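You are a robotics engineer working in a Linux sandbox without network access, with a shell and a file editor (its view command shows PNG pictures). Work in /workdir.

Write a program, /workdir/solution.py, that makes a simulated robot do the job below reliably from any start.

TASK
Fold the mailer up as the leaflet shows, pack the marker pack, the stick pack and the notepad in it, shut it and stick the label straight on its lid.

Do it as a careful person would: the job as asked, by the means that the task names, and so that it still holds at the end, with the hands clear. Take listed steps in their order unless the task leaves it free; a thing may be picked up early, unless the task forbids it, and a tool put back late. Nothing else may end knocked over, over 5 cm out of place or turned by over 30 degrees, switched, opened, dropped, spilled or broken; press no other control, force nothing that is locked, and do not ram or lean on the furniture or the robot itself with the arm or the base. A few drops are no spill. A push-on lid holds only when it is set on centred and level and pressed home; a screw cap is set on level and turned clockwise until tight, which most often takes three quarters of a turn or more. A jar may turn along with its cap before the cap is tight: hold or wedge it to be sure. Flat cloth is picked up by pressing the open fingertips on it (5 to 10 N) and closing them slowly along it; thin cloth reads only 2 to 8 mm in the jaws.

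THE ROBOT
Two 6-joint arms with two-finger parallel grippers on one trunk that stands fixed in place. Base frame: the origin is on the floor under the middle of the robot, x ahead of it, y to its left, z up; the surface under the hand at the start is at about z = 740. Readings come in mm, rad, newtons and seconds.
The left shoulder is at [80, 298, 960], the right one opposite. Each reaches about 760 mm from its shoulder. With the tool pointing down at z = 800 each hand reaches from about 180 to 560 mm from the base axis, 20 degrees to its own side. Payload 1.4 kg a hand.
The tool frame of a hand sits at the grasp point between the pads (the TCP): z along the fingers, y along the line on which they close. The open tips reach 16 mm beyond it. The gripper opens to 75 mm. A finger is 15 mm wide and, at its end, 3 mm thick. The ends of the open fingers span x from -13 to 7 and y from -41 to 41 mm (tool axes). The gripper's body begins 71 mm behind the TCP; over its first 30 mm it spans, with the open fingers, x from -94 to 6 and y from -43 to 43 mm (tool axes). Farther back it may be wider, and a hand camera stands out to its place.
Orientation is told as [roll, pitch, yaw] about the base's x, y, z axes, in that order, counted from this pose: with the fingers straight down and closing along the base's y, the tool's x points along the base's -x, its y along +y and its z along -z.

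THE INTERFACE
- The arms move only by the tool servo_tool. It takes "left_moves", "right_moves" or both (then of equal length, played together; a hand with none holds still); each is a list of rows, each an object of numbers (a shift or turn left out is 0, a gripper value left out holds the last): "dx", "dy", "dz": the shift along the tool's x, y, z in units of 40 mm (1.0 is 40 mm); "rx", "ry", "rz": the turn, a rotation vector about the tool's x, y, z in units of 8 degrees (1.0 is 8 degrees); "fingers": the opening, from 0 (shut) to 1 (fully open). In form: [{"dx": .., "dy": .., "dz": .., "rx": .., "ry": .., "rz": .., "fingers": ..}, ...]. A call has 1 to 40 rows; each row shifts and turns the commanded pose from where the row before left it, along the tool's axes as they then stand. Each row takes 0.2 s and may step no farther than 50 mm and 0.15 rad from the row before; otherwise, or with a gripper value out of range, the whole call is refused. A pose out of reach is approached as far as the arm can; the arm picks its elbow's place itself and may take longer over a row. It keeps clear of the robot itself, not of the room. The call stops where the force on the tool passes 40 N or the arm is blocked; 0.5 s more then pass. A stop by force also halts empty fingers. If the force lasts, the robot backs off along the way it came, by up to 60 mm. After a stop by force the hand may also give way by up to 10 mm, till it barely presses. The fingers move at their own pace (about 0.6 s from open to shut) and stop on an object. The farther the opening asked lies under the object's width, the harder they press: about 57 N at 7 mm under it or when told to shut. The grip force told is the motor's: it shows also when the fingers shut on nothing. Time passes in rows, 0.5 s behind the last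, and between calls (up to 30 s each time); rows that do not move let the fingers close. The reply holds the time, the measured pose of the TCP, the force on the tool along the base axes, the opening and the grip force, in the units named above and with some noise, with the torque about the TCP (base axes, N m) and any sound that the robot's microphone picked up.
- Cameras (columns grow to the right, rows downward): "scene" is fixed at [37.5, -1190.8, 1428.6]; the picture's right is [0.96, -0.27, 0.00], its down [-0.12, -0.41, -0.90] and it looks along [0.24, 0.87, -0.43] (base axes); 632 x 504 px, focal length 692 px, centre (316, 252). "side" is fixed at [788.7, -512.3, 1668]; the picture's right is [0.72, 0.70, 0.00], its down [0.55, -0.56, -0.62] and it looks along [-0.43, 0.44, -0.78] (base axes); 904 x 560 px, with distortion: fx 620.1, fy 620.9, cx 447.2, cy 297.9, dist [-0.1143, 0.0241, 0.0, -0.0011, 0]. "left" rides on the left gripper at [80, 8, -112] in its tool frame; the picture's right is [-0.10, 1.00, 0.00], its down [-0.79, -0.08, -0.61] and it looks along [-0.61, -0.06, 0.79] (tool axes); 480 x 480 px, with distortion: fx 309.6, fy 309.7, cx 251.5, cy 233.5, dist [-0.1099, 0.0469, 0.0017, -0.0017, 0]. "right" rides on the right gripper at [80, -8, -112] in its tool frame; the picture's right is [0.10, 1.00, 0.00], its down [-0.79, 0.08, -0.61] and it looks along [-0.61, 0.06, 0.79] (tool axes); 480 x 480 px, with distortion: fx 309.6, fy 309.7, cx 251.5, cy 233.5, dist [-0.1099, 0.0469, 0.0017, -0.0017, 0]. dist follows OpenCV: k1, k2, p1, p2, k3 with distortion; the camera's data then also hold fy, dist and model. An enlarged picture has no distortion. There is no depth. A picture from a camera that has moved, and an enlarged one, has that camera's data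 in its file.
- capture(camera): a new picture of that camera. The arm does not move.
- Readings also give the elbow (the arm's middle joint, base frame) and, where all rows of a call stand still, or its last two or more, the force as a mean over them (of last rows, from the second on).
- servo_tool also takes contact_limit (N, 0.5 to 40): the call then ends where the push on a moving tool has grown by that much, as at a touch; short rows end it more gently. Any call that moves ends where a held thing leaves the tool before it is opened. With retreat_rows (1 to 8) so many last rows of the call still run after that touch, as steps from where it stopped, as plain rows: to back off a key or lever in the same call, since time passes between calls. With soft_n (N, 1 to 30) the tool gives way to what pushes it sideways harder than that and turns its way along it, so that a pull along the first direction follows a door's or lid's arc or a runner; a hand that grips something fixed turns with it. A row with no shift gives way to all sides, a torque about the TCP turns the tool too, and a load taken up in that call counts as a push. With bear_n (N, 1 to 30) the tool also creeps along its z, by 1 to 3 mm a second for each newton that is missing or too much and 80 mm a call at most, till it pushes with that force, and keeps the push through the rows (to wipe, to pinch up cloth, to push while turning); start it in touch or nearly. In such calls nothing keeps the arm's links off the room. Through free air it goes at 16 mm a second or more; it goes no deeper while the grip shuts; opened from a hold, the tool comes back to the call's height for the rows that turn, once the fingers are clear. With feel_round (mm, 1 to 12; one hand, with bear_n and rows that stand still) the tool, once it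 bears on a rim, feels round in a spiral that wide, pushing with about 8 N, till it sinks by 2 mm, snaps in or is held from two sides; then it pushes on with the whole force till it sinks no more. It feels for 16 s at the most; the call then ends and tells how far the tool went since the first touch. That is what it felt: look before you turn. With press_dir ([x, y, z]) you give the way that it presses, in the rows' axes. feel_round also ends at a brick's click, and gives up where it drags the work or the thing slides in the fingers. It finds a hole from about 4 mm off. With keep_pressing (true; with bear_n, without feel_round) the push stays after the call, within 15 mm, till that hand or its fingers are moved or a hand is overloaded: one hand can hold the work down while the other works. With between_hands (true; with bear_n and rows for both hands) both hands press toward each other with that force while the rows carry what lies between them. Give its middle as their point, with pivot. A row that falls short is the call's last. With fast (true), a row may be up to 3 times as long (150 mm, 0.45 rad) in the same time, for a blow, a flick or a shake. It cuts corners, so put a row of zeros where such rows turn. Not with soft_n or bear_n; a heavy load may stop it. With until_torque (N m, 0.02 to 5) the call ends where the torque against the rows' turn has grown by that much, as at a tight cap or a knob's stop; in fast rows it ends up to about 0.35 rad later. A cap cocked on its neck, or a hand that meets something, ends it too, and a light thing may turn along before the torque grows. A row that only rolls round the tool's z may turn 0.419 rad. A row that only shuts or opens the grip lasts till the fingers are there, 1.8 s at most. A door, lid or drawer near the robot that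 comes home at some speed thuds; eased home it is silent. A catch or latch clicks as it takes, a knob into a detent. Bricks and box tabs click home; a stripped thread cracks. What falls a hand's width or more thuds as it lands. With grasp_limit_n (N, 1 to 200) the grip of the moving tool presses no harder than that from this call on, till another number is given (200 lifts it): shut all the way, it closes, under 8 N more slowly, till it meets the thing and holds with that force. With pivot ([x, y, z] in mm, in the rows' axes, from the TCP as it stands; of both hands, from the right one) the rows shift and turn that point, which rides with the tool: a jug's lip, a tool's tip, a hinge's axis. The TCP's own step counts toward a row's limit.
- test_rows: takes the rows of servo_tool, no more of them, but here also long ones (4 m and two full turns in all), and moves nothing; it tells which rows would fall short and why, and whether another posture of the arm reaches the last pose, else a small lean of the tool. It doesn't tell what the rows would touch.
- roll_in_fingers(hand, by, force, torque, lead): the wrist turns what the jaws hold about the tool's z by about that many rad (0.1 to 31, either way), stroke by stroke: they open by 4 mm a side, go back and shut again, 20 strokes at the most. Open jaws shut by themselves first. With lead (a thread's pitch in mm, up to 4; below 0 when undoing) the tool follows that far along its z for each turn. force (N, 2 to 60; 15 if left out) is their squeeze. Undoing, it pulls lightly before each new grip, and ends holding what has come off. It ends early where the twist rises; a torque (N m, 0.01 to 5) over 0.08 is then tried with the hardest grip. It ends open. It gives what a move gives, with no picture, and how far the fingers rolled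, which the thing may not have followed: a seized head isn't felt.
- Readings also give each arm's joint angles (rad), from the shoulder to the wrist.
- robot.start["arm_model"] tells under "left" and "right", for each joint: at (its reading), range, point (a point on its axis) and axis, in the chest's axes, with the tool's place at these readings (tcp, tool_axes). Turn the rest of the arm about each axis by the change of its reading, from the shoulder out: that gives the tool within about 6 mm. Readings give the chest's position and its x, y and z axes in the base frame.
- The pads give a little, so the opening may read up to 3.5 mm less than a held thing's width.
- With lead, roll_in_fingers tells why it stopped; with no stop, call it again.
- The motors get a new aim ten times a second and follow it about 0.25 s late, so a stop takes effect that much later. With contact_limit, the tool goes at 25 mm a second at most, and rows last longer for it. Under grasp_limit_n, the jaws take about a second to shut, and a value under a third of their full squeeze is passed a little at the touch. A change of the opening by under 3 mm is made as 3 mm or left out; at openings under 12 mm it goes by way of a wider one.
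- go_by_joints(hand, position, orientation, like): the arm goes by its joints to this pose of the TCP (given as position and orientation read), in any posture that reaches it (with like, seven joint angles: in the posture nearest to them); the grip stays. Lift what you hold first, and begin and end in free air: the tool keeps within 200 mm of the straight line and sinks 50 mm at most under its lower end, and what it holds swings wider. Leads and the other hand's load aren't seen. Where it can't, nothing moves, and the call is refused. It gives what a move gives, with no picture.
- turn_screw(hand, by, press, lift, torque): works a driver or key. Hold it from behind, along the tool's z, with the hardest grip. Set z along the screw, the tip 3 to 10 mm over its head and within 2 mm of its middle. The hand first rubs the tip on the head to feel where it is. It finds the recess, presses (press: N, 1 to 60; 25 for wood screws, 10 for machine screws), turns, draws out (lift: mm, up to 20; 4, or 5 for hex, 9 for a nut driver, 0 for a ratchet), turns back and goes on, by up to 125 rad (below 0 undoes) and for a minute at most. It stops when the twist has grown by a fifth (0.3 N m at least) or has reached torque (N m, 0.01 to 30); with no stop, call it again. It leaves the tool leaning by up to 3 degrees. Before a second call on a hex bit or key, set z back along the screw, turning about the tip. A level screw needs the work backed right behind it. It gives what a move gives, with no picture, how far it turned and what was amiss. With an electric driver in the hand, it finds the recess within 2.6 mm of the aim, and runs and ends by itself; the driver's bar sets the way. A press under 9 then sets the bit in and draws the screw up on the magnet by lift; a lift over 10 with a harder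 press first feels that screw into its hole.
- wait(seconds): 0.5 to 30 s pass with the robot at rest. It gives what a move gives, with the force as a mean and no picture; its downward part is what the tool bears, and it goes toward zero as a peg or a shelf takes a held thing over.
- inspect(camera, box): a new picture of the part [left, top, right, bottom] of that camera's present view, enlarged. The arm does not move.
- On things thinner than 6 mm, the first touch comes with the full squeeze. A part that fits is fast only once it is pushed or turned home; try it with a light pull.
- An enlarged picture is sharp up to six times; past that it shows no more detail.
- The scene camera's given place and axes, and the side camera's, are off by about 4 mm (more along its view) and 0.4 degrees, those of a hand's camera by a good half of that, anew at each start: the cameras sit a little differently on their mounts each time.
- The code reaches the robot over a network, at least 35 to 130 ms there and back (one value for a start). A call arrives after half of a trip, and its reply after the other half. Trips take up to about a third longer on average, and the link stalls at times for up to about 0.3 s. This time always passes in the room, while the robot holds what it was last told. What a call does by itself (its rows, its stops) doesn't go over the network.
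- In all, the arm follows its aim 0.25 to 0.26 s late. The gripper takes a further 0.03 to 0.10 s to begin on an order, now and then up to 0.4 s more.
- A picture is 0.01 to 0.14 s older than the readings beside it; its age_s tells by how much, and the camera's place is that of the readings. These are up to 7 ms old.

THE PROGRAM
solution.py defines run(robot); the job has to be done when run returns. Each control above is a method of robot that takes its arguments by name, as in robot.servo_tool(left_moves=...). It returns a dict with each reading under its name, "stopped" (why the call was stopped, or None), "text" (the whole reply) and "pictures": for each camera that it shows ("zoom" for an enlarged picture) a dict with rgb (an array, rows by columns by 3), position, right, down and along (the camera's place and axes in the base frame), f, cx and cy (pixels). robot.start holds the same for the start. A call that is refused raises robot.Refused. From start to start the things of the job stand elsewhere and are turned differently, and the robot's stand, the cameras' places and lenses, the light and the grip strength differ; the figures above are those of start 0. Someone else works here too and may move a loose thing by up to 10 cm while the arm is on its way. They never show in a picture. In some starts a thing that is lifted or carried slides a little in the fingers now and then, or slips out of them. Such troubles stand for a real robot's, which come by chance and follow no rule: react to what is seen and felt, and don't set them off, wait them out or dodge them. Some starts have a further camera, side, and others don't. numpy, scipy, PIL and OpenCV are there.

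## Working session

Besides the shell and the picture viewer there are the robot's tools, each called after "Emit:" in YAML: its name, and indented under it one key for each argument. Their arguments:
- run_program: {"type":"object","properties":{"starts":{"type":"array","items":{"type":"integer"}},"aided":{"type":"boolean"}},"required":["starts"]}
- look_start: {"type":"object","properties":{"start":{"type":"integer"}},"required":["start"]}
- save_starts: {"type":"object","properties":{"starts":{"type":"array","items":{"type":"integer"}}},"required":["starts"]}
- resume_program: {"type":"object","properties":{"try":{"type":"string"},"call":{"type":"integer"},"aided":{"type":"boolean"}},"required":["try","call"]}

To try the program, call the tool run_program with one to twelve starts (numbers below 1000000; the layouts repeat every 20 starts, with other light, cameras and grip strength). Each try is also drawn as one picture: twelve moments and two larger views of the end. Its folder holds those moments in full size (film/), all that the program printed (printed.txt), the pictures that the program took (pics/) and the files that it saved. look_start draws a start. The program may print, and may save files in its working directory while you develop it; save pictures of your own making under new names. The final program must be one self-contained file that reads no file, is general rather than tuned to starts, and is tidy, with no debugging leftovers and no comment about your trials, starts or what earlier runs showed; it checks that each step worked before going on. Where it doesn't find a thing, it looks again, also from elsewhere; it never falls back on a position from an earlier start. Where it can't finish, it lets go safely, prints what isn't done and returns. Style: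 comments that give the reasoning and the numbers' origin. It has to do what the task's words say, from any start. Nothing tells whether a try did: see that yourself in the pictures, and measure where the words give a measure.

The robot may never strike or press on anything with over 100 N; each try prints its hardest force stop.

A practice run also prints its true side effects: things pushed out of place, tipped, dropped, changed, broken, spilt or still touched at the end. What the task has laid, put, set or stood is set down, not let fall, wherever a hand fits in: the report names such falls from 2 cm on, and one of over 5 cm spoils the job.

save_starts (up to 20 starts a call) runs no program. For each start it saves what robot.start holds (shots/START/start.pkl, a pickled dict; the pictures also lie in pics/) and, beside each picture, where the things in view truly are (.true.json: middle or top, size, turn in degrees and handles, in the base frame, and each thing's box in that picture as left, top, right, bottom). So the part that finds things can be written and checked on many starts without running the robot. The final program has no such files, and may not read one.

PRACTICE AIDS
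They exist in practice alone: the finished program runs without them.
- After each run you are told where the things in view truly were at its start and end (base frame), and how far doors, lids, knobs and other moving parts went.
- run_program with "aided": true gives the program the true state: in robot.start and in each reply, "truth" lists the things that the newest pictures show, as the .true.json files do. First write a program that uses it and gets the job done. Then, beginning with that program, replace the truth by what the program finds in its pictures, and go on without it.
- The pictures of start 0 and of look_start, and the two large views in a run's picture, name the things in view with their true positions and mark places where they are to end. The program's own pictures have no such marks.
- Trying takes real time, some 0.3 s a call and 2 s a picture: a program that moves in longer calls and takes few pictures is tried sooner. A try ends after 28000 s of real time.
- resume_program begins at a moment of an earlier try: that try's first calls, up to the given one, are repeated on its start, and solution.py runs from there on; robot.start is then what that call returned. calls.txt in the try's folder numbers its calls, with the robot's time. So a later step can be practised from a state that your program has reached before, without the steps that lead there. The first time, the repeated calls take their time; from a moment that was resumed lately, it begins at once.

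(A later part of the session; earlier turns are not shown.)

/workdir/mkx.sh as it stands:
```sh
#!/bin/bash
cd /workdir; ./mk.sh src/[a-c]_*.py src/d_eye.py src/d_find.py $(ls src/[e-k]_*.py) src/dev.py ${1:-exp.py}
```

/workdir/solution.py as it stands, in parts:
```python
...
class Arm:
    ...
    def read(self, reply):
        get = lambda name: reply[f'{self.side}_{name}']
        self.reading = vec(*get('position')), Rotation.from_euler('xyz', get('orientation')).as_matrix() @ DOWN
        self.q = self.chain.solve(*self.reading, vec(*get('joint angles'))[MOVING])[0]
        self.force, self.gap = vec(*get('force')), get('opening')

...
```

```bash
cd /workdir && ./mkx.sh && python3 -c "import ast;ast.parse(open('solution.py').read());print('ok')" && wc -l solution.py src/*.py && (python3 -m pyflakes solution.py 2>/dev/null | head -20 || true)
```

```text
built
ok
  2996 solution.py
   339 src/a_geo.py
   240 src/b_motion.py
   150 src/c_room.py
   269 src/d_eye.py
   425 src/d_find.py
   135 src/dev.py
   223 src/e_paths.py
   293 src/f_work.py
   214 src/g_pack.py
   243 src/h_tray.py
   182 src/i_lid.py
   234 src/j_label.py
    47 src/k_main.py
  5990 total
```

```bash
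cd /workdir && python3 -m pyflakes --version 2>&1 | head -1; cat > undef.py <<'EOF'
import ast, builtins, symtable, sys
src=open(sys.argv[1]).read()
top=symtable.symtable(src,'s','exec')
glob={s.get_name() for s in top.get_symbols() if s.is_assigned() or s.is_imported() or s.is_namespace()}
used=set()
def walk(t):
    for s in t.get_symbols():
        if s.is_global() and s.is_referenced():
            used.add(s.get_name())
            if s.get_name() not in glob and not hasattr(builtins,s.get_name()):
                print('undefined',s.get_name(),'in',t.get_name(),t.get_lineno())
        if t.get_type()=='function' and s.is_local() and s.is_assigned() and not s.is_referenced() and not s.is_parameter() and s.get_name()!='_':
            kids=[c for c in t.get_children()]
            def ref(c,n):
                try:
                    return c.lookup(n).is_free()
                except KeyError:
                    return any(ref(k,n) for k in c.get_children())
            if not any(ref(c,s.get_name()) for c in kids): print('unused local',s.get_name(),'in',t.get_name(),t.get_lineno())
    for c in t.get_children(): walk(c)
walk(top)
for s in top.get_symbols():
    if s.is_referenced(): used.add(s.get_name())
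print('unused globals',sorted(glob-used))
tree=ast.parse(src)
attrs={n.attr for n in ast.walk(tree) if isinstance(n,ast.Attribute)}
for c in [n for n in tree.body if isinstance(n,ast.ClassDef)]:
    for f in c.body:
        if isinstance(f,ast.FunctionDef) and not f.name.startswith('__') and f.name not in attrs: print('unused method',c.name,f.name)
EOF
./mk.sh src/[a-c]_*.py src/d_eye.py src/d_find.py src/[e-k]_*.py && python3 undef.py solution.py && cp solution.py real_124.py && ./mkx.sh
```

```text
python3.13: No module named pyflakes
built
unused local y in gripper_spheres 221
unused local near in way 685
unused local halfway in way 685
unused local aim in way 685
unused local i in genexpr 791
unused local i in genexpr 816
unused local sign in aloft 1183
unused local reaches in adjust 1254
unused local found in survey 1318
unused local hulls in telling_aim 1375
unused local way in telling_aim 1375
unused local crease in lift_path 1484
unused local across in wall_grips 1494
unused local ahead in wall_grips 1494
unused local shares in route 1816
unused local flat in grip_for 1835
unused local path in grip_for 1835
unused local posture in grip_for 1835
unused local own in grip_for 1835
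unused local spot in grip_for 1835
unused local rot in path 1853
unused local plans in lead_to 1912
unused local box in places 2136
unused local width in places 2136
unused local height in places 2136
unused local part in genexpr 2158
unused local twist in peel 2162
unused local floor in peel 2162
unused local floor in attempt 2280
unused local across in seat 2347
unused local ahead in seat 2347
unused local rest in shut 2502
unused local end in hulls 2600
unused local held in picking 2616
unused local deepest in picking 2616
unused local aim in picking 2616
unused local heading in views_of 2681
unused local slope in views_of 2681
unused local lead in pick 2702
unused local sheet in stick 2763
unused local grip in stick 2763
unused local lead in stick 2763
unused local across in smooth 2800
unused local ahead in smooth 2800
unused local y in smooth 2800
unused local closer in job 2817
unused local step in job 2817
unused globals ['run']
built
```

Emit:
run_program:
  starts: [169,175,177,180,181,182,183,184,185,186,187,188]
  aided: true

```text
start 169: the program ran to its end; ended at 1418 s after 789 calls; force stops 0; side effects: none; picture: runs/124_start169/film.png
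truly, at the start (base frame, mm): mailer middle [457.0, -36.0, 741.0], turned 125.0 degrees; marker pack middle [607.0, 297.0, 750.0], turned 131.0 degrees; mailer inside top [454.0, -38.0, 743.0], turned 125.0 degrees; stick pack middle [335.0, 258.0, 750.0], turned -106.0 degrees; notepad middle [605.0, 156.0, 749.0], turned 139.0 degrees; label middle [457.0, -408.0, 815.0], turned -78.0 degrees; mailer lid middle [300.0, -146.0, 741.0], turned to 0.0 degrees (shut 90.0, open 0.0); mailer back wall middle [378.0, -91.0, 741.0], turned to -0.0 degrees (shut 90.0, open 0.0); mailer left lid wing middle [366.0, -242.0, 741.0], turned to 0.0 degrees (shut 90.0, open 0.0); mailer left back ear middle [453.0, -196.0, 741.0], turned to 0.0 degrees (shut 90.0, open 0.0); mailer right inner wall middle [339.0, 134.0, 741.0], turned to 0.0 degrees (shut 90.0, open 0.0); mailer tuck flap middle [225.0, -198.0, 741.0], turned to -0.0 degrees (shut 90.0, open 0.0); mailer right wall top middle [359.0, 105.0, 741.0], turned to 0.0 degrees (shut 90.0, open 0.0); mailer right lid wing middle [233.0, -51.0, 741.0], turned to 0.0 degrees (shut 90.0, open 0.0); mailer right outer wall middle [379.0, 75.0, 741.0], turned to 0.0 degrees (shut 90.0, open 0.0); mailer left outer wall middle [535.0, -148.0, 741.0], turned to 0.0 degrees (shut 90.0, open 0.0)
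truly, at the end (base frame, mm): mailer middle [416.0, 7.0, 741.0], turned -97.0 degrees; marker pack middle [450.0, -7.0, 753.0], turned 83.0 degrees; mailer inside top [420.0, 6.0, 743.0], turned -97.0 degrees; stick pack middle [377.0, 392.0, 750.0], turned -120.0 degrees; notepad middle [495.0, 400.0, 749.0], turned 119.0 degrees; label middle [457.0, -408.0, 815.0], turned -78.0 degrees; label feeder middle [497.0, -399.0, 777.0], turned -78.0 degrees; mailer right lid wing middle [469.0, -117.0, 870.0], turned to -0.1 degrees (shut 90.0, open 0.0); mailer left wall top middle [428.0, 106.0, 806.0], turned to 93.5 degrees (shut 90.0, open 0.0); mailer left front ear middle [393.0, 110.0, 773.0], turned to 89.6 degrees (shut 90.0, open 0.0); mailer right wall top middle [404.0, -93.0, 807.0], turned to 87.7 degrees (shut 90.0, open 0.0); mailer left lid wing middle [496.0, 114.0, 870.0], turned to 0.8 degrees (shut 90.0, open 0.0); mailer right front ear middle [369.0, -89.0, 773.0], turned to 89.6 degrees (shut 90.0, open 0.0); mailer left outer wall middle [428.0, 109.0, 774.0], turned to 89.6 degrees (shut 90.0, open 0.0); mailer right outer wall middle [404.0, -96.0, 774.0], turned to 89.6 degrees (shut 90.0, open 0.0); mailer left inner wall middle [428.0, 102.0, 774.0], turned to 85.9 degrees (shut 90.0, open 0.0)
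truly, parts that move: mailer lid turns from 90 (shut) to 0 (open) degrees: 0 at the start, -1.2 to 0 on the way, -1.1 at the end; mailer back wall turns from 90 (shut) to 0 (open) degrees: -0 at the start, -0 to 89.2 on the way, 89.2 at the end; mailer left lid wing turns from 90 (shut) to 0 (open) degrees: 0 at the start, 0 to 0.8 on the way, 0.8 at the end; mailer left back ear turns from 90 (shut) to 0 (open) degrees: 0 at the start, 0 to 159.5 on the way, 89.6 at the end; mailer right inner wall turns from 90 (shut) to 0 (open) degrees: 0 at the start, 0 to 125.2 on the way, 91.7 at the end; mailer tuck flap turns from 90 (shut) to 0 (open) degrees: -0 at the start, -0 to -0 on the way, 0 at the end; mailer right wall top turns from 90 (shut) to 0 (open) degrees: 0 at the start, -0.1 to 88.7 on the way, 87.7 at the end; mailer right lid wing turns from 90 (shut) to 0 (open) degrees: 0 at the start, -0.1 to 0.2 on the way, -0.1 at the end

start 175: the program ran to its end; ended at 1978 s after 1045 calls; force stops 0; side effects: none; picture: runs/124_start175/film.png
truly, at the start (base frame, mm): mailer middle [434.0, -78.0, 741.0], turned -92.0 degrees; marker pack middle [614.0, 168.0, 750.0], turned -47.0 degrees; mailer inside top [438.0, -78.0, 743.0], turned -92.0 degrees; stick pack middle [480.0, 265.0, 750.0], turned -138.0 degrees; notepad middle [381.0, 298.0, 749.0], turned 92.0 degrees; label middle [581.0, -488.0, 815.0], turned -82.0 degrees; mailer left front ear middle [344.0, 55.0, 741.0], turned to -0.0 degrees (shut 90.0, open 0.0); mailer right front ear middle [334.0, -202.0, 741.0], turned to -0.0 degrees (shut 90.0, open 0.0); mailer front wall middle [338.0, -74.0, 741.0], turned to 0.0 degrees (shut 90.0, open 0.0); mailer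 left inner wall middle [443.0, 129.0, 741.0], turned to 0.0 degrees (shut 90.0, open 0.0); mailer left wall top middle [441.0, 94.0, 741.0], turned to 0.0 degrees (shut 90.0, open 0.0); mailer left outer wall middle [440.0, 58.0, 741.0], turned to 0.0 degrees (shut 90.0, open 0.0); mailer right outer wall middle [429.0, -214.0, 741.0], turned to 0.0 degrees (shut 90.0, open 0.0); mailer right wall top middle [427.0, -249.0, 741.0], turned to 0.0 degrees (shut 90.0, open 0.0); mailer right inner wall middle [426.0, -285.0, 741.0], turned to 0.0 degrees (shut 90.0, open 0.0); mailer left back ear middle [535.0, 47.0, 741.0], turned to 0.0 degrees (shut 90.0, open 0.0)
truly, at the end (base frame, mm): mailer middle [398.0, 13.0, 741.0], turned -77.0 degrees; marker pack middle [437.0, 23.0, 753.0], turned 104.0 degrees; mailer inside top [402.0, 14.0, 743.0], turned -77.0 degrees; stick pack middle [383.0, 12.0, 753.0], turned 103.0 degrees; notepad middle [398.0, 18.0, 773.0], turned -79.0 degrees; label middle [399.0, -4.0, 806.0], turned -77.0 degrees; mailer left wall top middle [375.0, 111.0, 807.0], turned to 90.0 degrees (shut 90.0, open 0.0); mailer left outer wall middle [374.0, 114.0, 774.0], turned to 89.6 degrees (shut 90.0, open 0.0); mailer left front ear middle [341.0, 103.0, 773.0], turned to 89.6 degrees (shut 90.0, open 0.0); mailer left inner wall middle [376.0, 107.0, 774.0], turned to 89.4 degrees (shut 90.0, open 0.0); mailer left lid wing middle [378.0, 101.0, 780.0], turned to 94.8 degrees (shut 90.0, open 0.0); mailer left back ear middle [409.0, 119.0, 772.0], turned to 89.6 degrees (shut 90.0, open 0.0); mailer right front ear middle [386.0, -92.0, 773.0], turned to 89.6 degrees (shut 90.0, open 0.0); mailer right wall top middle [421.0, -84.0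, 807.0], turned to 87.9 degrees (shut 90.0, open 0.0); mailer right outer wall middle [421.0, -87.0, 774.0], turned to 89.6 degrees (shut 90.0, open 0.0); mailer right inner wall middle [420.0, -80.0, 775.0], turned to 91.5 degrees (shut 90.0, open 0.0)
truly, parts that move: mailer left front ear turns from 90 (shut) to 0 (open) degrees: -0 at the start, -43.8 to 157.8 on the way, 89.6 at the end; mailer right front ear turns from 90 (shut) to 0 (open) degrees: -0 at the start, -43.8 to 158.8 on the way, 89.6 at the end; mailer front wall turns from 90 (shut) to 0 (open) degrees: 0 at the start, 0 to 150.8 on the way, 89.3 at the end; mailer left inner wall turns from 90 (shut) to 0 (open) degrees: 0 at the start, 0 to 131 on the way, 89.4 at the end; mailer left wall top turns from 90 (shut) to 0 (open) degrees: 0 at the start, 0 to 92.3 on the way, 90 at the end; mailer left outer wall turns from 90 (shut) to 0 (open) degrees: 0 at the start, 0 to 90.5 on the way, 89.6 at the end; mailer right outer wall turns from 90 (shut) to 0 (open) degrees: 0 at the start, -0.1 to 90.5 on the way, 89.6 at the end; mailer right wall top turns from 90 (shut) to 0 (open) degrees: 0 at the start, -0.1 to 89.4 on the way, 87.9 at the end

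start 177: the program ran to its end; ended at 2040 s after 996 calls; force stops 0; side effects: none; picture: runs/124_start177/film.png
truly, at the start (base frame, mm): mailer middle [371.0, 85.0, 741.0], turned -163.0 degrees; marker pack middle [402.0, 383.0, 750.0], turned 83.0 degrees; mailer inside top [372.0, 81.0, 743.0], turned -163.0 degrees; stick pack middle [519.0, 501.0, 750.0], turned -72.0 degrees; notepad middle [234.0, 285.0, 749.0], turned 57.0 degrees; label middle [289.0, -285.0, 815.0], turned -99.0 degrees; label feeder middle [329.0, -292.0, 777.0], turned -99.0 degrees; mailer front wall middle [343.0, 177.0, 741.0], turned to 0.0 degrees (shut 90.0, open 0.0); mailer right front ear middle [220.0, 139.0, 741.0], turned to -0.0 degrees (shut 90.0, open 0.0); mailer tuck flap middle [454.0, -185.0, 741.0], turned to -0.0 degrees (shut 90.0, open 0.0); mailer right lid wing middle [316.0, -133.0, 741.0], turned to 0.0 degrees (shut 90.0, open 0.0); mailer left front ear middle [466.0, 214.0, 741.0], turned to -0.0 degrees (shut 90.0, open 0.0); mailer right outer wall middle [241.0, 45.0, 741.0], turned to -0.0 degrees (shut 90.0, open 0.0); mailer right wall top middle [207.0, 35.0, 741.0], turned to -0.0 degrees (shut 90.0, open 0.0); mailer lid middle [427.0, -98.0, 741.0], turned to 0.0 degrees (shut 90.0, open 0.0); mailer left outer wall middle [501.0, 125.0, 741.0], turned to 0.0 degrees (shut 90.0, open 0.0)
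truly, at the end (base frame, mm): mailer middle [440.0, 18.0, 741.0], turned -72.0 degrees; marker pack middle [472.0, 24.0, 753.0], turned -73.0 degrees; mailer inside top [444.0, 19.0, 743.0], turned -72.0 degrees; stick pack middle [423.0, 9.0, 753.0], turned 108.0 degrees; notepad middle [440.0, 17.0, 773.0], turned -74.0 degrees; label middle [445.0, 0.0, 806.0], turned -69.0 degrees; label feeder middle [329.0, -292.0, 777.0], turned -99.0 degrees; mailer left wall top middle [410.0, 113.0, 806.0], turned to 91.2 degrees (shut 90.0, open 0.0); mailer left front ear middle [376.0, 102.0, 773.0], turned to 89.6 degrees (shut 90.0, open 0.0); mailer left outer wall middle [409.0, 116.0, 774.0], turned to 89.6 degrees (shut 90.0, open 0.0); mailer left inner wall middle [411.0, 110.0, 774.0], turned to 88.1 degrees (shut 90.0, open 0.0); mailer left lid wing middle [413.0, 103.0, 780.0], turned to 95.4 degrees (shut 90.0, open 0.0); mailer left back ear middle [443.0, 124.0, 772.0], turned to 89.6 degrees (shut 90.0, open 0.0); mailer right wall top middle [471.0, -77.0, 806.0], turned to 91.5 degrees (shut 90.0, open 0.0); mailer right outer wall middle [472.0, -81.0, 774.0], turned to 89.6 degrees (shut 90.0, open 0.0); mailer right inner wall middle [470.0, -74.0, 774.0], turned to 87.9 degrees (shut 90.0, open 0.0)
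truly, parts that move: mailer front wall turns from 90 (shut) to 0 (open) degrees: 0 at the start, 0 to 147.3 on the way, 89.4 at the end; mailer right front ear turns from 90 (shut) to 0 (open) degrees: -0 at the start, -28.9 to 156.5 on the way, 89.6 at the end; mailer tuck flap turns from 90 (shut) to 0 (open) degrees: -0 at the start, -0 to 119.5 on the way, 88.5 at the end; mailer right lid wing turns from 90 (shut) to 0 (open) degrees: 0 at the start, 0 to 162.7 on the way, 95.4 at the end; mailer left front ear turns from 90 (shut) to 0 (open) degrees: -0 at the start, -28.9 to 158.4 on the way, 89.6 at the end; mailer right outer wall turns from 90 (shut) to 0 (open) degrees: -0 at the start, -0 to 90.5 on the way, 89.6 at the end; mailer right wall top turns from 90 (shut) to 0 (open) degrees: -0 at the start, -0 to 92.3 on the way, 91.5 at the end; mailer lid turns from 90 (shut) to 0 (open) degrees: 0 at the start, -26.3 to 91.4 on the way, 91.1 at the end

start 180: the program ran to its end; ended at 1973 s after 1055 calls; force stops 0; side effects: none; picture: runs/124_start180/film.png
truly, at the start (base frame, mm): mailer middle [355.0, 52.0, 741.0], turned -175.0 degrees; marker pack middle [563.0, 260.0, 750.0], turned -115.0 degrees; mailer inside top [355.0, 48.0, 743.0], turned -175.0 degrees; stick pack middle [463.0, 258.0, 750.0], turned 108.0 degrees; notepad middle [357.0, 299.0, 749.0], turned -25.0 degrees; label middle [359.0, -420.0, 815.0], turned -77.0 degrees; mailer right back ear middle [234.0, -54.0, 741.0], turned to 0.0 degrees (shut 90.0, open 0.0); mailer right lid wing middle [255.0, -150.0, 741.0], turned to 0.0 degrees (shut 90.0, open 0.0); mailer back wall middle [363.0, -44.0, 741.0], turned to -0.0 degrees (shut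 90.0, open 0.0); mailer right outer wall middle [219.0, 41.0, 741.0], turned to -0.0 degrees (shut 90.0, open 0.0); mailer right wall top middle [183.0, 37.0, 741.0], turned to -0.0 degrees (shut 90.0, open 0.0); mailer lid middle [371.0, -139.0, 741.0], turned to 0.0 degrees (shut 90.0, open 0.0); mailer front wall middle [346.0, 148.0, 741.0], turned to 0.0 degrees (shut 90.0, open 0.0); mailer right inner wall middle [148.0, 35.0, 741.0], turned to -0.0 degrees (shut 90.0, open 0.0); mailer right front ear middle [218.0, 136.0, 741.0], turned to -0.0 degrees (shut 90.0, open 0.0); mailer tuck flap middle [378.0, -230.0, 741.0], turned to -0.0 degrees (shut 90.0, open 0.0)
truly, at the end (base frame, mm): mailer middle [443.0, -3.0, 741.0], turned -73.0 degrees; marker pack middle [476.0, 8.0, 753.0], turned 107.0 degrees; mailer inside top [447.0, -2.0, 743.0], turned -73.0 degrees; stick pack middle [426.0, -6.0, 753.0], turned -74.0 degrees; notepad middle [446.0, -4.0, 773.0], turned -76.0 degrees; label middle [448.0, -22.0, 806.0], turned -73.0 degrees; label feeder middle [398.0, -411.0, 777.0], turned -77.0 degrees; mailer left wall top middle [414.0, 93.0, 806.0], turned to 92.5 degrees (shut 90.0, open 0.0); mailer left front ear middle [380.0, 82.0, 773.0], turned to 89.6 degrees (shut 90.0, open 0.0); mailer left outer wall middle [413.0, 96.0, 774.0], turned to 89.6 degrees (shut 90.0, open 0.0); mailer right front ear middle [439.0, -109.0, 773.0], turned to 89.6 degrees (shut 90.0, open 0.0); mailer left inner wall middle [415.0, 89.0, 774.0], turned to 86.9 degrees (shut 90.0, open 0.0); mailer left lid wing middle [417.0, 83.0, 780.0], turned to 94.5 degrees (shut 90.0, open 0.0); mailer right wall top middle [473.0, -99.0, 806.0], turned to 93.2 degrees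 (shut 90.0, open 0.0); mailer left back ear middle [447.0, 103.0, 772.0], turned to 89.6 degrees (shut 90.0, open 0.0); mailer right outer wall middle [473.0, -102.0, 774.0], turned to 89.6 degrees (shut 90.0, open 0.0)
truly, parts that move: mailer right back ear turns from 90 (shut) to 0 (open) degrees: 0 at the start, 0 to 160.3 on the way, 89.6 at the end; mailer right lid wing turns from 90 (shut) to 0 (open) degrees: 0 at the start, 0 to 160.5 on the way, 95.2 at the end; mailer back wall turns from 90 (shut) to 0 (open) degrees: -0 at the start, -0 to 91.2 on the way, 90.7 at the end; mailer right outer wall turns from 90 (shut) to 0 (open) degrees: -0 at the start, -0 to 90.5 on the way, 89.6 at the end; mailer right wall top turns from 90 (shut) to 0 (open) degrees: -0 at the start, -0 to 94 on the way, 93.2 at the end; mailer lid turns from 90 (shut) to 0 (open) degrees: 0 at the start, -27 to 91.5 on the way, 91.5 at the end; mailer front wall turns from 90 (shut) to 0 (open) degrees: 0 at the start, 0 to 149.6 on the way, 89.4 at the end; mailer right inner wall turns from 90 (shut) to 0 (open) degrees: -0 at the start, -0 to 129 on the way, 86.2 at the end

start 181: the program ran to its end; ended at 1914 s after 1007 calls; force stops 0; side effects: none; picture: runs/124_start181/film.png
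truly, at the start (base frame, mm): mailer middle [437.0, -111.0, 741.0], turned 2.0 degrees; marker pack middle [487.0, 335.0, 750.0], turned 25.0 degrees; mailer inside top [437.0, -107.0, 743.0], turned 2.0 degrees; stick pack middle [247.0, 209.0, 750.0], turned 148.0 degrees; notepad middle [266.0, 430.0, 749.0], turned -51.0 degrees; label middle [257.0, -389.0, 815.0], turned -79.0 degrees; mailer left outer wall middle [301.0, -116.0, 741.0], turned to 0.0 degrees (shut 90.0, open 0.0); mailer left wall top middle [265.0, -118.0, 741.0], turned to 0.0 degrees (shut 90.0, open 0.0); mailer left back ear middle [305.0, -21.0, 741.0], turned to 0.0 degrees (shut 90.0, open 0.0); mailer left inner wall middle [230.0, -119.0, 741.0], turned to 0.0 degrees (shut 90.0, open 0.0); mailer left front ear middle [312.0, -211.0, 741.0], turned to -0.0 degrees (shut 90.0, open 0.0); mailer left lid wing middle [314.0, 77.0, 741.0], turned to 0.0 degrees (shut 90.0, open 0.0); mailer back wall middle [434.0, -15.0, 741.0], turned to -0.0 degrees (shut 90.0, open 0.0); mailer front wall middle [441.0, -208.0, 741.0], turned to 0.0 degrees (shut 90.0, open 0.0); mailer tuck flap middle [427.0, 171.0, 741.0], turned to -0.0 degrees (shut 90.0, open 0.0); mailer lid middle [430.0, 80.0, 741.0], turned to 0.0 degrees (shut 90.0, open 0.0)
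truly, at the end (base frame, mm): mailer middle [443.0, 5.0, 741.0], turned -72.0 degrees; marker pack middle [474.0, 14.0, 753.0], turned -73.0 degrees; mailer inside top [447.0, 6.0, 743.0], turned -72.0 degrees; stick pack middle [424.0, -5.0, 753.0], turned 108.0 degrees; notepad middle [440.0, 11.0, 773.0], turned 109.0 degrees; label middle [257.0, -389.0, 815.0], turned -79.0 degrees; label feeder middle [296.0, -382.0, 777.0], turned -79.0 degrees; mailer left wall top middle [413.0, 101.0, 806.0], turned to 93.1 degrees (shut 90.0, open 0.0); mailer left front ear middle [379.0, 90.0, 773.0], turned to 89.6 degrees (shut 90.0, open 0.0); mailer left outer wall middle [412.0, 104.0, 774.0], turned to 89.6 degrees (shut 90.0, open 0.0); mailer left inner wall middle [414.0, 97.0, 774.0], turned to 86.2 degrees (shut 90.0, open 0.0); mailer left lid wing middle [417.0, 91.0, 780.0], turned to 93.9 degrees (shut 90.0, open 0.0); mailer left back ear middle [446.0, 111.0, 772.0], turned to 89.6 degrees (shut 90.0, open 0.0); mailer right front ear middle [440.0, -101.0, 773.0], turned to 89.6 degrees (shut 90.0, open 0.0); mailer right wall top middle [474.0, -91.0, 806.0], turned to 93.3 degrees (shut 90.0, open 0.0); mailer right outer wall middle [475.0, -94.0, 774.0], turned to 89.6 degrees (shut 90.0, open 0.0)
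truly, parts that move: mailer left outer wall turns from 90 (shut) to 0 (open) degrees: 0 at the start, 0 to 90.5 on the way, 89.6 at the end; mailer left wall top turns from 90 (shut) to 0 (open) degrees: 0 at the start, -0.4 to 94 on the way, 93.1 at the end; mailer left back ear turns from 90 (shut) to 0 (open) degrees: 0 at the start, 0 to 160.9 on the way, 89.6 at the end; mailer left inner wall turns from 90 (shut) to 0 (open) degrees: 0 at the start, 0 to 129.9 on the way, 86.2 at the end; mailer left front ear turns from 90 (shut) to 0 (open) degrees: -0 at the start, -40.8 to 156 on the way, 89.6 at the end; mailer left lid wing turns from 90 (shut) to 0 (open) degrees: 0 at the start, 0 to 162.1 on the way, 93.9 at the end; mailer back wall turns from 90 (shut) to 0 (open) degrees: -0 at the start, -0 to 90.8 on the way, 90.7 at the end; mailer front wall turns from 90 (shut) to 0 (open) degrees: 0 at the start, 0 to 150 on the way, 89.4 at the end

start 182: the program ran to its end; ended at 2511 s after 1247 calls; force stops 0; side effects: none; picture: runs/124_start182/film.png
truly, at the start (base frame, mm): mailer middle [383.0, 50.0, 741.0], turned -91.0 degrees; marker pack middle [549.0, 373.0, 750.0], turned 176.0 degrees; mailer inside top [387.0, 50.0, 743.0], turned -91.0 degrees; stick pack middle [503.0, 534.0, 750.0], turned -147.0 degrees; notepad middle [352.0, 505.0, 749.0], turned 48.0 degrees; label middle [478.0, -359.0, 815.0], turned -59.0 degrees; label feeder middle [513.0, -338.0, 777.0], turned -59.0 degrees; mailer right inner wall middle [380.0, -158.0, 741.0], turned to 0.0 degrees (shut 90.0, open 0.0); mailer right wall top middle [380.0, -122.0, 741.0], turned to 0.0 degrees (shut 90.0, open 0.0); mailer right outer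 wall middle [381.0, -86.0, 741.0], turned to 0.0 degrees (shut 90.0, open 0.0); mailer right front ear middle [286.0, -78.0, 741.0], turned to -0.0 degrees (shut 90.0, open 0.0); mailer right back ear middle [476.0, -81.0, 741.0], turned to 0.0 degrees (shut 90.0, open 0.0); mailer left inner wall middle [386.0, 257.0, 741.0], turned to 0.0 degrees (shut 90.0, open 0.0)
truly, at the end (base frame, mm): mailer middle [436.0, 28.0, 741.0], turned -78.0 degrees; marker pack middle [443.0, 5.0, 774.0], turned 65.0 degrees; mailer inside top [440.0, 29.0, 743.0], turned -78.0 degrees; stick pack middle [403.0, 32.0, 753.0], turned 98.0 degrees; notepad middle [411.0, 78.0, 776.0], turned -79.0 degrees; label middle [441.0, 10.0, 807.0], turned -77.0 degrees; mailer left wall top middle [415.0, 126.0, 806.0], turned to 91.3 degrees (shut 90.0, open 0.0); label feeder middle [513.0, -338.0, 777.0], turned -59.0 degrees; mailer left front ear middle [380.0, 118.0, 773.0], turned to 89.6 degrees (shut 90.0, open 0.0); mailer left outer wall middle [414.0, 129.0, 774.0], turned to 89.6 degrees (shut 90.0, open 0.0); mailer left lid wing middle [416.0, 119.0, 781.0], turned to 87.9 degrees (shut 90.0, open 0.0); mailer left inner wall middle [415.0, 123.0, 774.0], turned to 89.1 degrees (shut 90.0, open 0.0); mailer left back ear middle [449.0, 133.0, 772.0], turned to 89.6 degrees (shut 90.0, open 0.0); mailer right front ear middle [422.0, -78.0, 773.0], turned to 89.6 degrees (shut 90.0, open 0.0); mailer right wall top middle [457.0, -70.0, 806.0], turned to 92.6 degrees (shut 90.0, open 0.0); mailer right outer wall middle [457.0, -73.0, 774.0], turned to 89.6 degrees (shut 90.0, open 0.0)
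truly, parts that move: mailer right inner wall turns from 90 (shut) to 0 (open) degrees: 0 at the start, 0 to 129.2 on the way, 87.8 at the end; mailer right wall top turns from 90 (shut) to 0 (open) degrees: 0 at the start, 0 to 95 on the way, 92.6 at the end; mailer right outer wall turns from 90 (shut) to 0 (open) degrees: 0 at the start, 0 to 90.5 on the way, 89.6 at the end; mailer right front ear turns from 90 (shut) to 0 (open) degrees: -0 at the start, -38.7 to 156.8 on the way, 89.6 at the end; mailer right back ear turns from 90 (shut) to 0 (open) degrees: 0 at the start, 0 to 158.6 on the way, 89.6 at the end; mailer left inner wall turns from 90 (shut) to 0 (open) degrees: 0 at the start, 0 to 131.3 on the way, 89.1 at the end; mailer left front ear turns from 90 (shut) to 0 (open) degrees: -0 at the start, -38.7 to 158.8 on the way, 89.6 at the end; mailer front wall turns from 90 (shut) to 0 (open) degrees: 0 at the start, 0 to 149.5 on the way, 89.4 at the end

start 183: the program ran to its end; ended at 2012 s after 1085 calls; force stops 0; side effects: none; picture: runs/124_start183/film.png
truly, at the start (base frame, mm): mailer middle [466.0, -85.0, 741.0], turned -114.0 degrees; marker pack middle [701.0, 332.0, 750.0], turned 63.0 degrees; mailer inside top [469.0, -87.0, 743.0], turned -114.0 degrees; stick pack middle [558.0, 290.0, 750.0], turned 19.0 degrees; notepad middle [425.0, 200.0, 749.0], turned 117.0 degrees; label middle [405.0, -472.0, 815.0], turned -52.0 degrees; mailer right front ear middle [327.0, -165.0, 741.0], turned to -0.0 degrees (shut 90.0, open 0.0); mailer front wall middle [378.0, -46.0, 741.0], turned to 0.0 degrees (shut 90.0, open 0.0); mailer right outer wall middle [411.0, -210.0, 741.0], turned to 0.0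 degrees (shut 90.0, open 0.0); mailer right wall top middle [396.0, -243.0, 741.0], turned to 0.0 degrees (shut 90.0, open 0.0); mailer right inner wall middle [382.0, -275.0, 741.0], turned to 0.0 degrees (shut 90.0, open 0.0); mailer left front ear middle [430.0, 71.0, 741.0], turned to -0.0 degrees (shut 90.0, open 0.0); mailer right back ear middle [501.0, -241.0, 741.0], turned to 0.0 degrees (shut 90.0, open 0.0); mailer left outer wall middle [520.0, 39.0, 741.0], turned to 0.0 degrees (shut 90.0, open 0.0); mailer back wall middle [554.0, -124.0, 741.0], turned to -0.0 degrees (shut 90.0, open 0.0); mailer left wall top middle [535.0, 72.0, 741.0], turned to 0.0 degrees (shut 90.0, open 0.0)
truly, at the end (base frame, mm): mailer middle [419.0, -4.0, 741.0], turned -76.0 degrees; marker pack middle [460.0, -3.0, 753.0], turned -74.0 degrees; mailer inside top [423.0, -3.0, 743.0], turned -76.0 degrees; stick pack middle [406.0, -9.0, 753.0], turned -74.0 degrees; notepad middle [425.0, -6.0, 773.0], turned -75.0 degrees; label middle [426.0, -24.0, 806.0], turned -76.0 degrees; label feeder middle [437.0, -447.0, 777.0], turned -52.0 degrees; mailer left wall top middle [394.0, 93.0, 806.0], turned to 92.2 degrees (shut 90.0, open 0.0); mailer right front ear middle [409.0, -110.0, 773.0], turned to 89.6 degrees (shut 90.0, open 0.0); mailer right wall top middle [443.0, -101.0, 806.0], turned to 92.4 degrees (shut 90.0, open 0.0); mailer left front ear middle [360.0, 84.0, 773.0], turned to 89.6 degrees (shut 90.0, open 0.0); mailer left outer wall middle [393.0, 96.0, 774.0], turned to 89.6 degrees (shut 90.0, open 0.0); mailer left inner wall middle [395.0, 89.0, 774.0], turned to 87.1 degrees (shut 90.0, open 0.0); mailer left lid wing middle [397.0, 83.0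, 780.0], turned to 95.4 degrees (shut 90.0, open 0.0); mailer left back ear middle [428.0, 101.0, 772.0], turned to 89.6 degrees (shut 90.0, open 0.0); mailer right outer wall middle [444.0, -105.0, 774.0], turned to 89.6 degrees (shut 90.0, open 0.0)
truly, parts that move: mailer right front ear turns from 90 (shut) to 0 (open) degrees: -0 at the start, -52.7 to 155 on the way, 89.6 at the end; mailer front wall turns from 90 (shut) to 0 (open) degrees: 0 at the start, 0 to 153.3 on the way, 89.4 at the end; mailer right outer wall turns from 90 (shut) to 0 (open) degrees: 0 at the start, 0 to 90.6 on the way, 89.6 at the end; mailer right wall top turns from 90 (shut) to 0 (open) degrees: 0 at the start, -0.2 to 93.3 on the way, 92.4 at the end; mailer right inner wall turns from 90 (shut) to 0 (open) degrees: 0 at the start, 0 to 129.5 on the way, 86.9 at the end; mailer left front ear turns from 90 (shut) to 0 (open) degrees: -0 at the start, -52.7 to 156.1 on the way, 89.6 at the end; mailer right back ear turns from 90 (shut) to 0 (open) degrees: 0 at the start, 0 to 156.6 on the way, 89.6 at the end; mailer left outer wall turns from 90 (shut) to 0 (open) degrees: 0 at the start, 0 to 90.6 on the way, 89.6 at the end

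start 184: the program ran to its end; ended at 2126 s after 1017 calls; force stops 1, the hardest at 41 N; side effects: none; picture: runs/124_start184/film.png
truly, at the start (base frame, mm): mailer middle [413.0, 218.0, 741.0], turned -141.0 degrees; marker pack middle [323.0, 533.0, 750.0], turned -141.0 degrees; mailer inside top [415.0, 215.0, 743.0], turned -141.0 degrees; stick pack middle [453.0, 467.0, 750.0], turned -58.0 degrees; notepad middle [234.0, 398.0, 749.0], turned -104.0 degrees; label middle [385.0, -205.0, 815.0], turned -102.0 degrees; mailer right inner wall middle [252.0, 87.0, 741.0], turned to 0.0 degrees (shut 90.0, open 0.0); mailer right wall top middle [280.0, 109.0, 741.0], turned to 0.0 degrees (shut 90.0, open 0.0); mailer right outer wall middle [307.0, 132.0, 741.0], turned to 0.0 degrees (shut 90.0, open 0.0); mailer right back ear middle [373.0, 63.0, 741.0], turned to 0.0 degrees (shut 90.0, open 0.0); mailer front wall middle [352.0, 292.0, 741.0], turned to 0.0 degrees (shut 90.0, open 0.0); mailer right front ear middle [253.0, 210.0, 741.0], turned to -0.0 degrees (shut 90.0, open 0.0); mailer right lid wing middle [445.0, -5.0, 741.0], turned to 0.0 degrees (shut 90.0, open 0.0); mailer left front ear middle [452.0, 373.0, 741.0], turned to -0.0 degrees (shut 90.0, open 0.0); mailer back wall middle [474.0, 143.0, 741.0], turned to -0.0 degrees (shut 90.0, open 0.0); mailer lid middle [534.0, 70.0, 741.0], turned to 0.0 degrees (shut 90.0, open 0.0)
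truly, at the end (base frame, mm): mailer middle [429.0, 3.0, 741.0], turned -73.0 degrees; marker pack middle [463.0, 5.0, 753.0], turned 104.0 degrees; mailer inside top [432.0, 4.0, 743.0], turned -73.0 degrees; stick pack middle [410.0, -2.0, 753.0], turned -74.0 degrees; notepad middle [425.0, 8.0, 773.0], turned -73.0 degrees; label middle [433.0, -17.0, 806.0], turned -75.0 degrees; label feeder middle [425.0, -214.0, 777.0], turned -102.0 degrees; mailer left wall top middle [400.0, 99.0, 806.0], turned to 92.8 degrees (shut 90.0, open 0.0); mailer left outer wall middle [399.0, 102.0, 774.0], turned to 89.6 degrees (shut 90.0, open 0.0); mailer left front ear middle [366.0, 88.0, 773.0], turned to 89.6 degrees (shut 90.0, open 0.0); mailer left inner wall middle [401.0, 95.0, 774.0], turned to 86.5 degrees (shut 90.0, open 0.0); mailer left lid wing middle [403.0, 90.0, 780.0], turned to 93.2 degrees (shut 90.0, open 0.0); mailer right front ear middle [423.0, -103.0, 773.0], turned to 89.6 degrees (shut 90.0, open 0.0); mailer left back ear middle [433.0, 109.0, 772.0], turned to 89.6 degrees (shut 90.0, open 0.0); mailer right wall top middle [457.0, -93.0, 806.0], turned to 92.1 degrees (shut 90.0, open 0.0); mailer right outer wall middle [458.0, -96.0, 774.0], turned to 89.6 degrees (shut 90.0, open 0.0)
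truly, parts that move: mailer right inner wall turns from 90 (shut) to 0 (open) degrees: 0 at the start, 0 to 132.7 on the way, 87.3 at the end; mailer right wall top turns from 90 (shut) to 0 (open) degrees: 0 at the start, -0.1 to 93.2 on the way, 92.1 at the end; mailer right outer wall turns from 90 (shut) to 0 (open) degrees: 0 at the start, 0 to 90.5 on the way, 89.6 at the end; mailer right back ear turns from 90 (shut) to 0 (open) degrees: 0 at the start, 0 to 156.9 on the way, 89.6 at the end; mailer front wall turns from 90 (shut) to 0 (open) degrees: 0 at the start, 0 to 149 on the way, 89.4 at the end; mailer right front ear turns from 90 (shut) to 0 (open) degrees: -0 at the start, -36.3 to 158.2 on the way, 89.6 at the end; mailer right lid wing turns from 90 (shut) to 0 (open) degrees: 0 at the start, -1.5 to 158.3 on the way, 94 at the end; mailer left front ear turns from 90 (shut) to 0 (open) degrees: -0 at the start, -36.3 to 156.5 on the way, 89.6 at the end

start 185: the program ran to its end; ended at 1904 s after 974 calls; force stops 0; side effects: none; picture: runs/124_start185/film.png
truly, at the start (base frame, mm): mailer middle [448.0, 91.0, 741.0], turned -113.0 degrees; marker pack middle [561.0, 557.0, 750.0], turned 20.0 degrees; mailer inside top [452.0, 90.0, 743.0], turned -113.0 degrees; stick pack middle [541.0, 455.0, 750.0], turned 9.0 degrees; notepad middle [684.0, 229.0, 749.0], turned -54.0 degrees; label middle [489.0, -236.0, 815.0], turned -95.0 degrees; label feeder middle [529.0, -239.0, 777.0], turned -95.0 degrees; mailer right inner wall middle [366.0, -99.0, 741.0], turned to 0.0 degrees (shut 90.0, open 0.0); mailer right wall top middle [380.0, -67.0, 741.0], turned to 0.0 degrees (shut 90.0, open 0.0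); mailer right outer wall middle [394.0, -34.0, 741.0], turned to 0.0 degrees (shut 90.0, open 0.0); mailer right back ear middle [485.0, -65.0, 741.0], turned to 0.0 degrees (shut 90.0, open 0.0); mailer left front ear middle [412.0, 247.0, 741.0], turned to -0.0 degrees (shut 90.0, open 0.0); mailer right front ear middle [310.0, 11.0, 741.0], turned to -0.0 degrees (shut 90.0, open 0.0)
truly, at the end (base frame, mm): mailer middle [442.0, 72.0, 741.0], turned -95.0 degrees; marker pack middle [481.0, 58.0, 753.0], turned -94.0 degrees; stick pack middle [422.0, 64.0, 753.0], turned -101.0 degrees; notepad middle [444.0, 67.0, 773.0], turned -95.0 degrees; label middle [440.0, 53.0, 806.0], turned -93.0 degrees; mailer left front ear middle [416.0, 175.0, 773.0], turned to 89.6 degrees (shut 90.0, open 0.0); mailer left wall top middle [452.0, 171.0, 806.0], turned to 92.9 degrees (shut 90.0, open 0.0); mailer left outer wall middle [452.0, 175.0, 774.0], turned to 89.6 degrees (shut 90.0, open 0.0); mailer left lid wing middle [452.0, 163.0, 780.0], turned to 91.0 degrees (shut 90.0, open 0.0); mailer left inner wall middle [451.0, 168.0, 774.0], turned to 86.5 degrees (shut 90.0, open 0.0); mailer left back ear middle [486.0, 168.0, 772.0], turned to 89.6 degrees (shut 90.0, open 0.0); label feeder middle [529.0, -239.0, 777.0], turned -95.0 degrees; mailer front wall middle [378.0, 78.0, 774.0], turned to 89.4 degrees (shut 90.0, open 0.0); mailer tuck flap middle [381.0, 77.0, 773.0], turned to 88.1 degrees (shut 90.0, open 0.0); mailer lid middle [443.0, 72.0, 804.0], turned to 91.4 degrees (shut 90.0, open 0.0); mailer right wall top middle [433.0, -28.0, 807.0], turned to 89.9 degrees (shut 90.0, open 0.0)
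truly, parts that move: mailer right inner wall turns from 90 (shut) to 0 (open) degrees: 0 at the start, 0 to 129.7 on the way, 89.5 at the end; mailer right wall top turns from 90 (shut) to 0 (open) degrees: 0 at the start, -0.1 to 90.6 on the way, 89.9 at the end; mailer right outer wall turns from 90 (shut) to 0 (open) degrees: 0 at the start, 0 to 90.5 on the way, 89.6 at the end; mailer right back ear turns from 90 (shut) to 0 (open) degrees: 0 at the start, 0 to 158 on the way, 89.6 at the end; mailer left front ear turns from 90 (shut) to 0 (open) degrees: -0 at the start, -28.9 to 159.1 on the way, 89.6 at the end; mailer right front ear turns from 90 (shut) to 0 (open) degrees: -0 at the start, -28.9 to 158.3 on the way, 89.6 at the end; mailer front wall turns from 90 (shut) to 0 (open) degrees: 0 at the start, 0 to 147.3 on the way, 89.4 at the end; mailer left outer wall turns from 90 (shut) to 0 (open) degrees: 0 at the start, 0 to 90.5 on the way, 89.6 at the end

start 186: the program ran to its end; ended at 1885 s after 980 calls; force stops 0; side effects: none; picture: runs/124_start186/film.png
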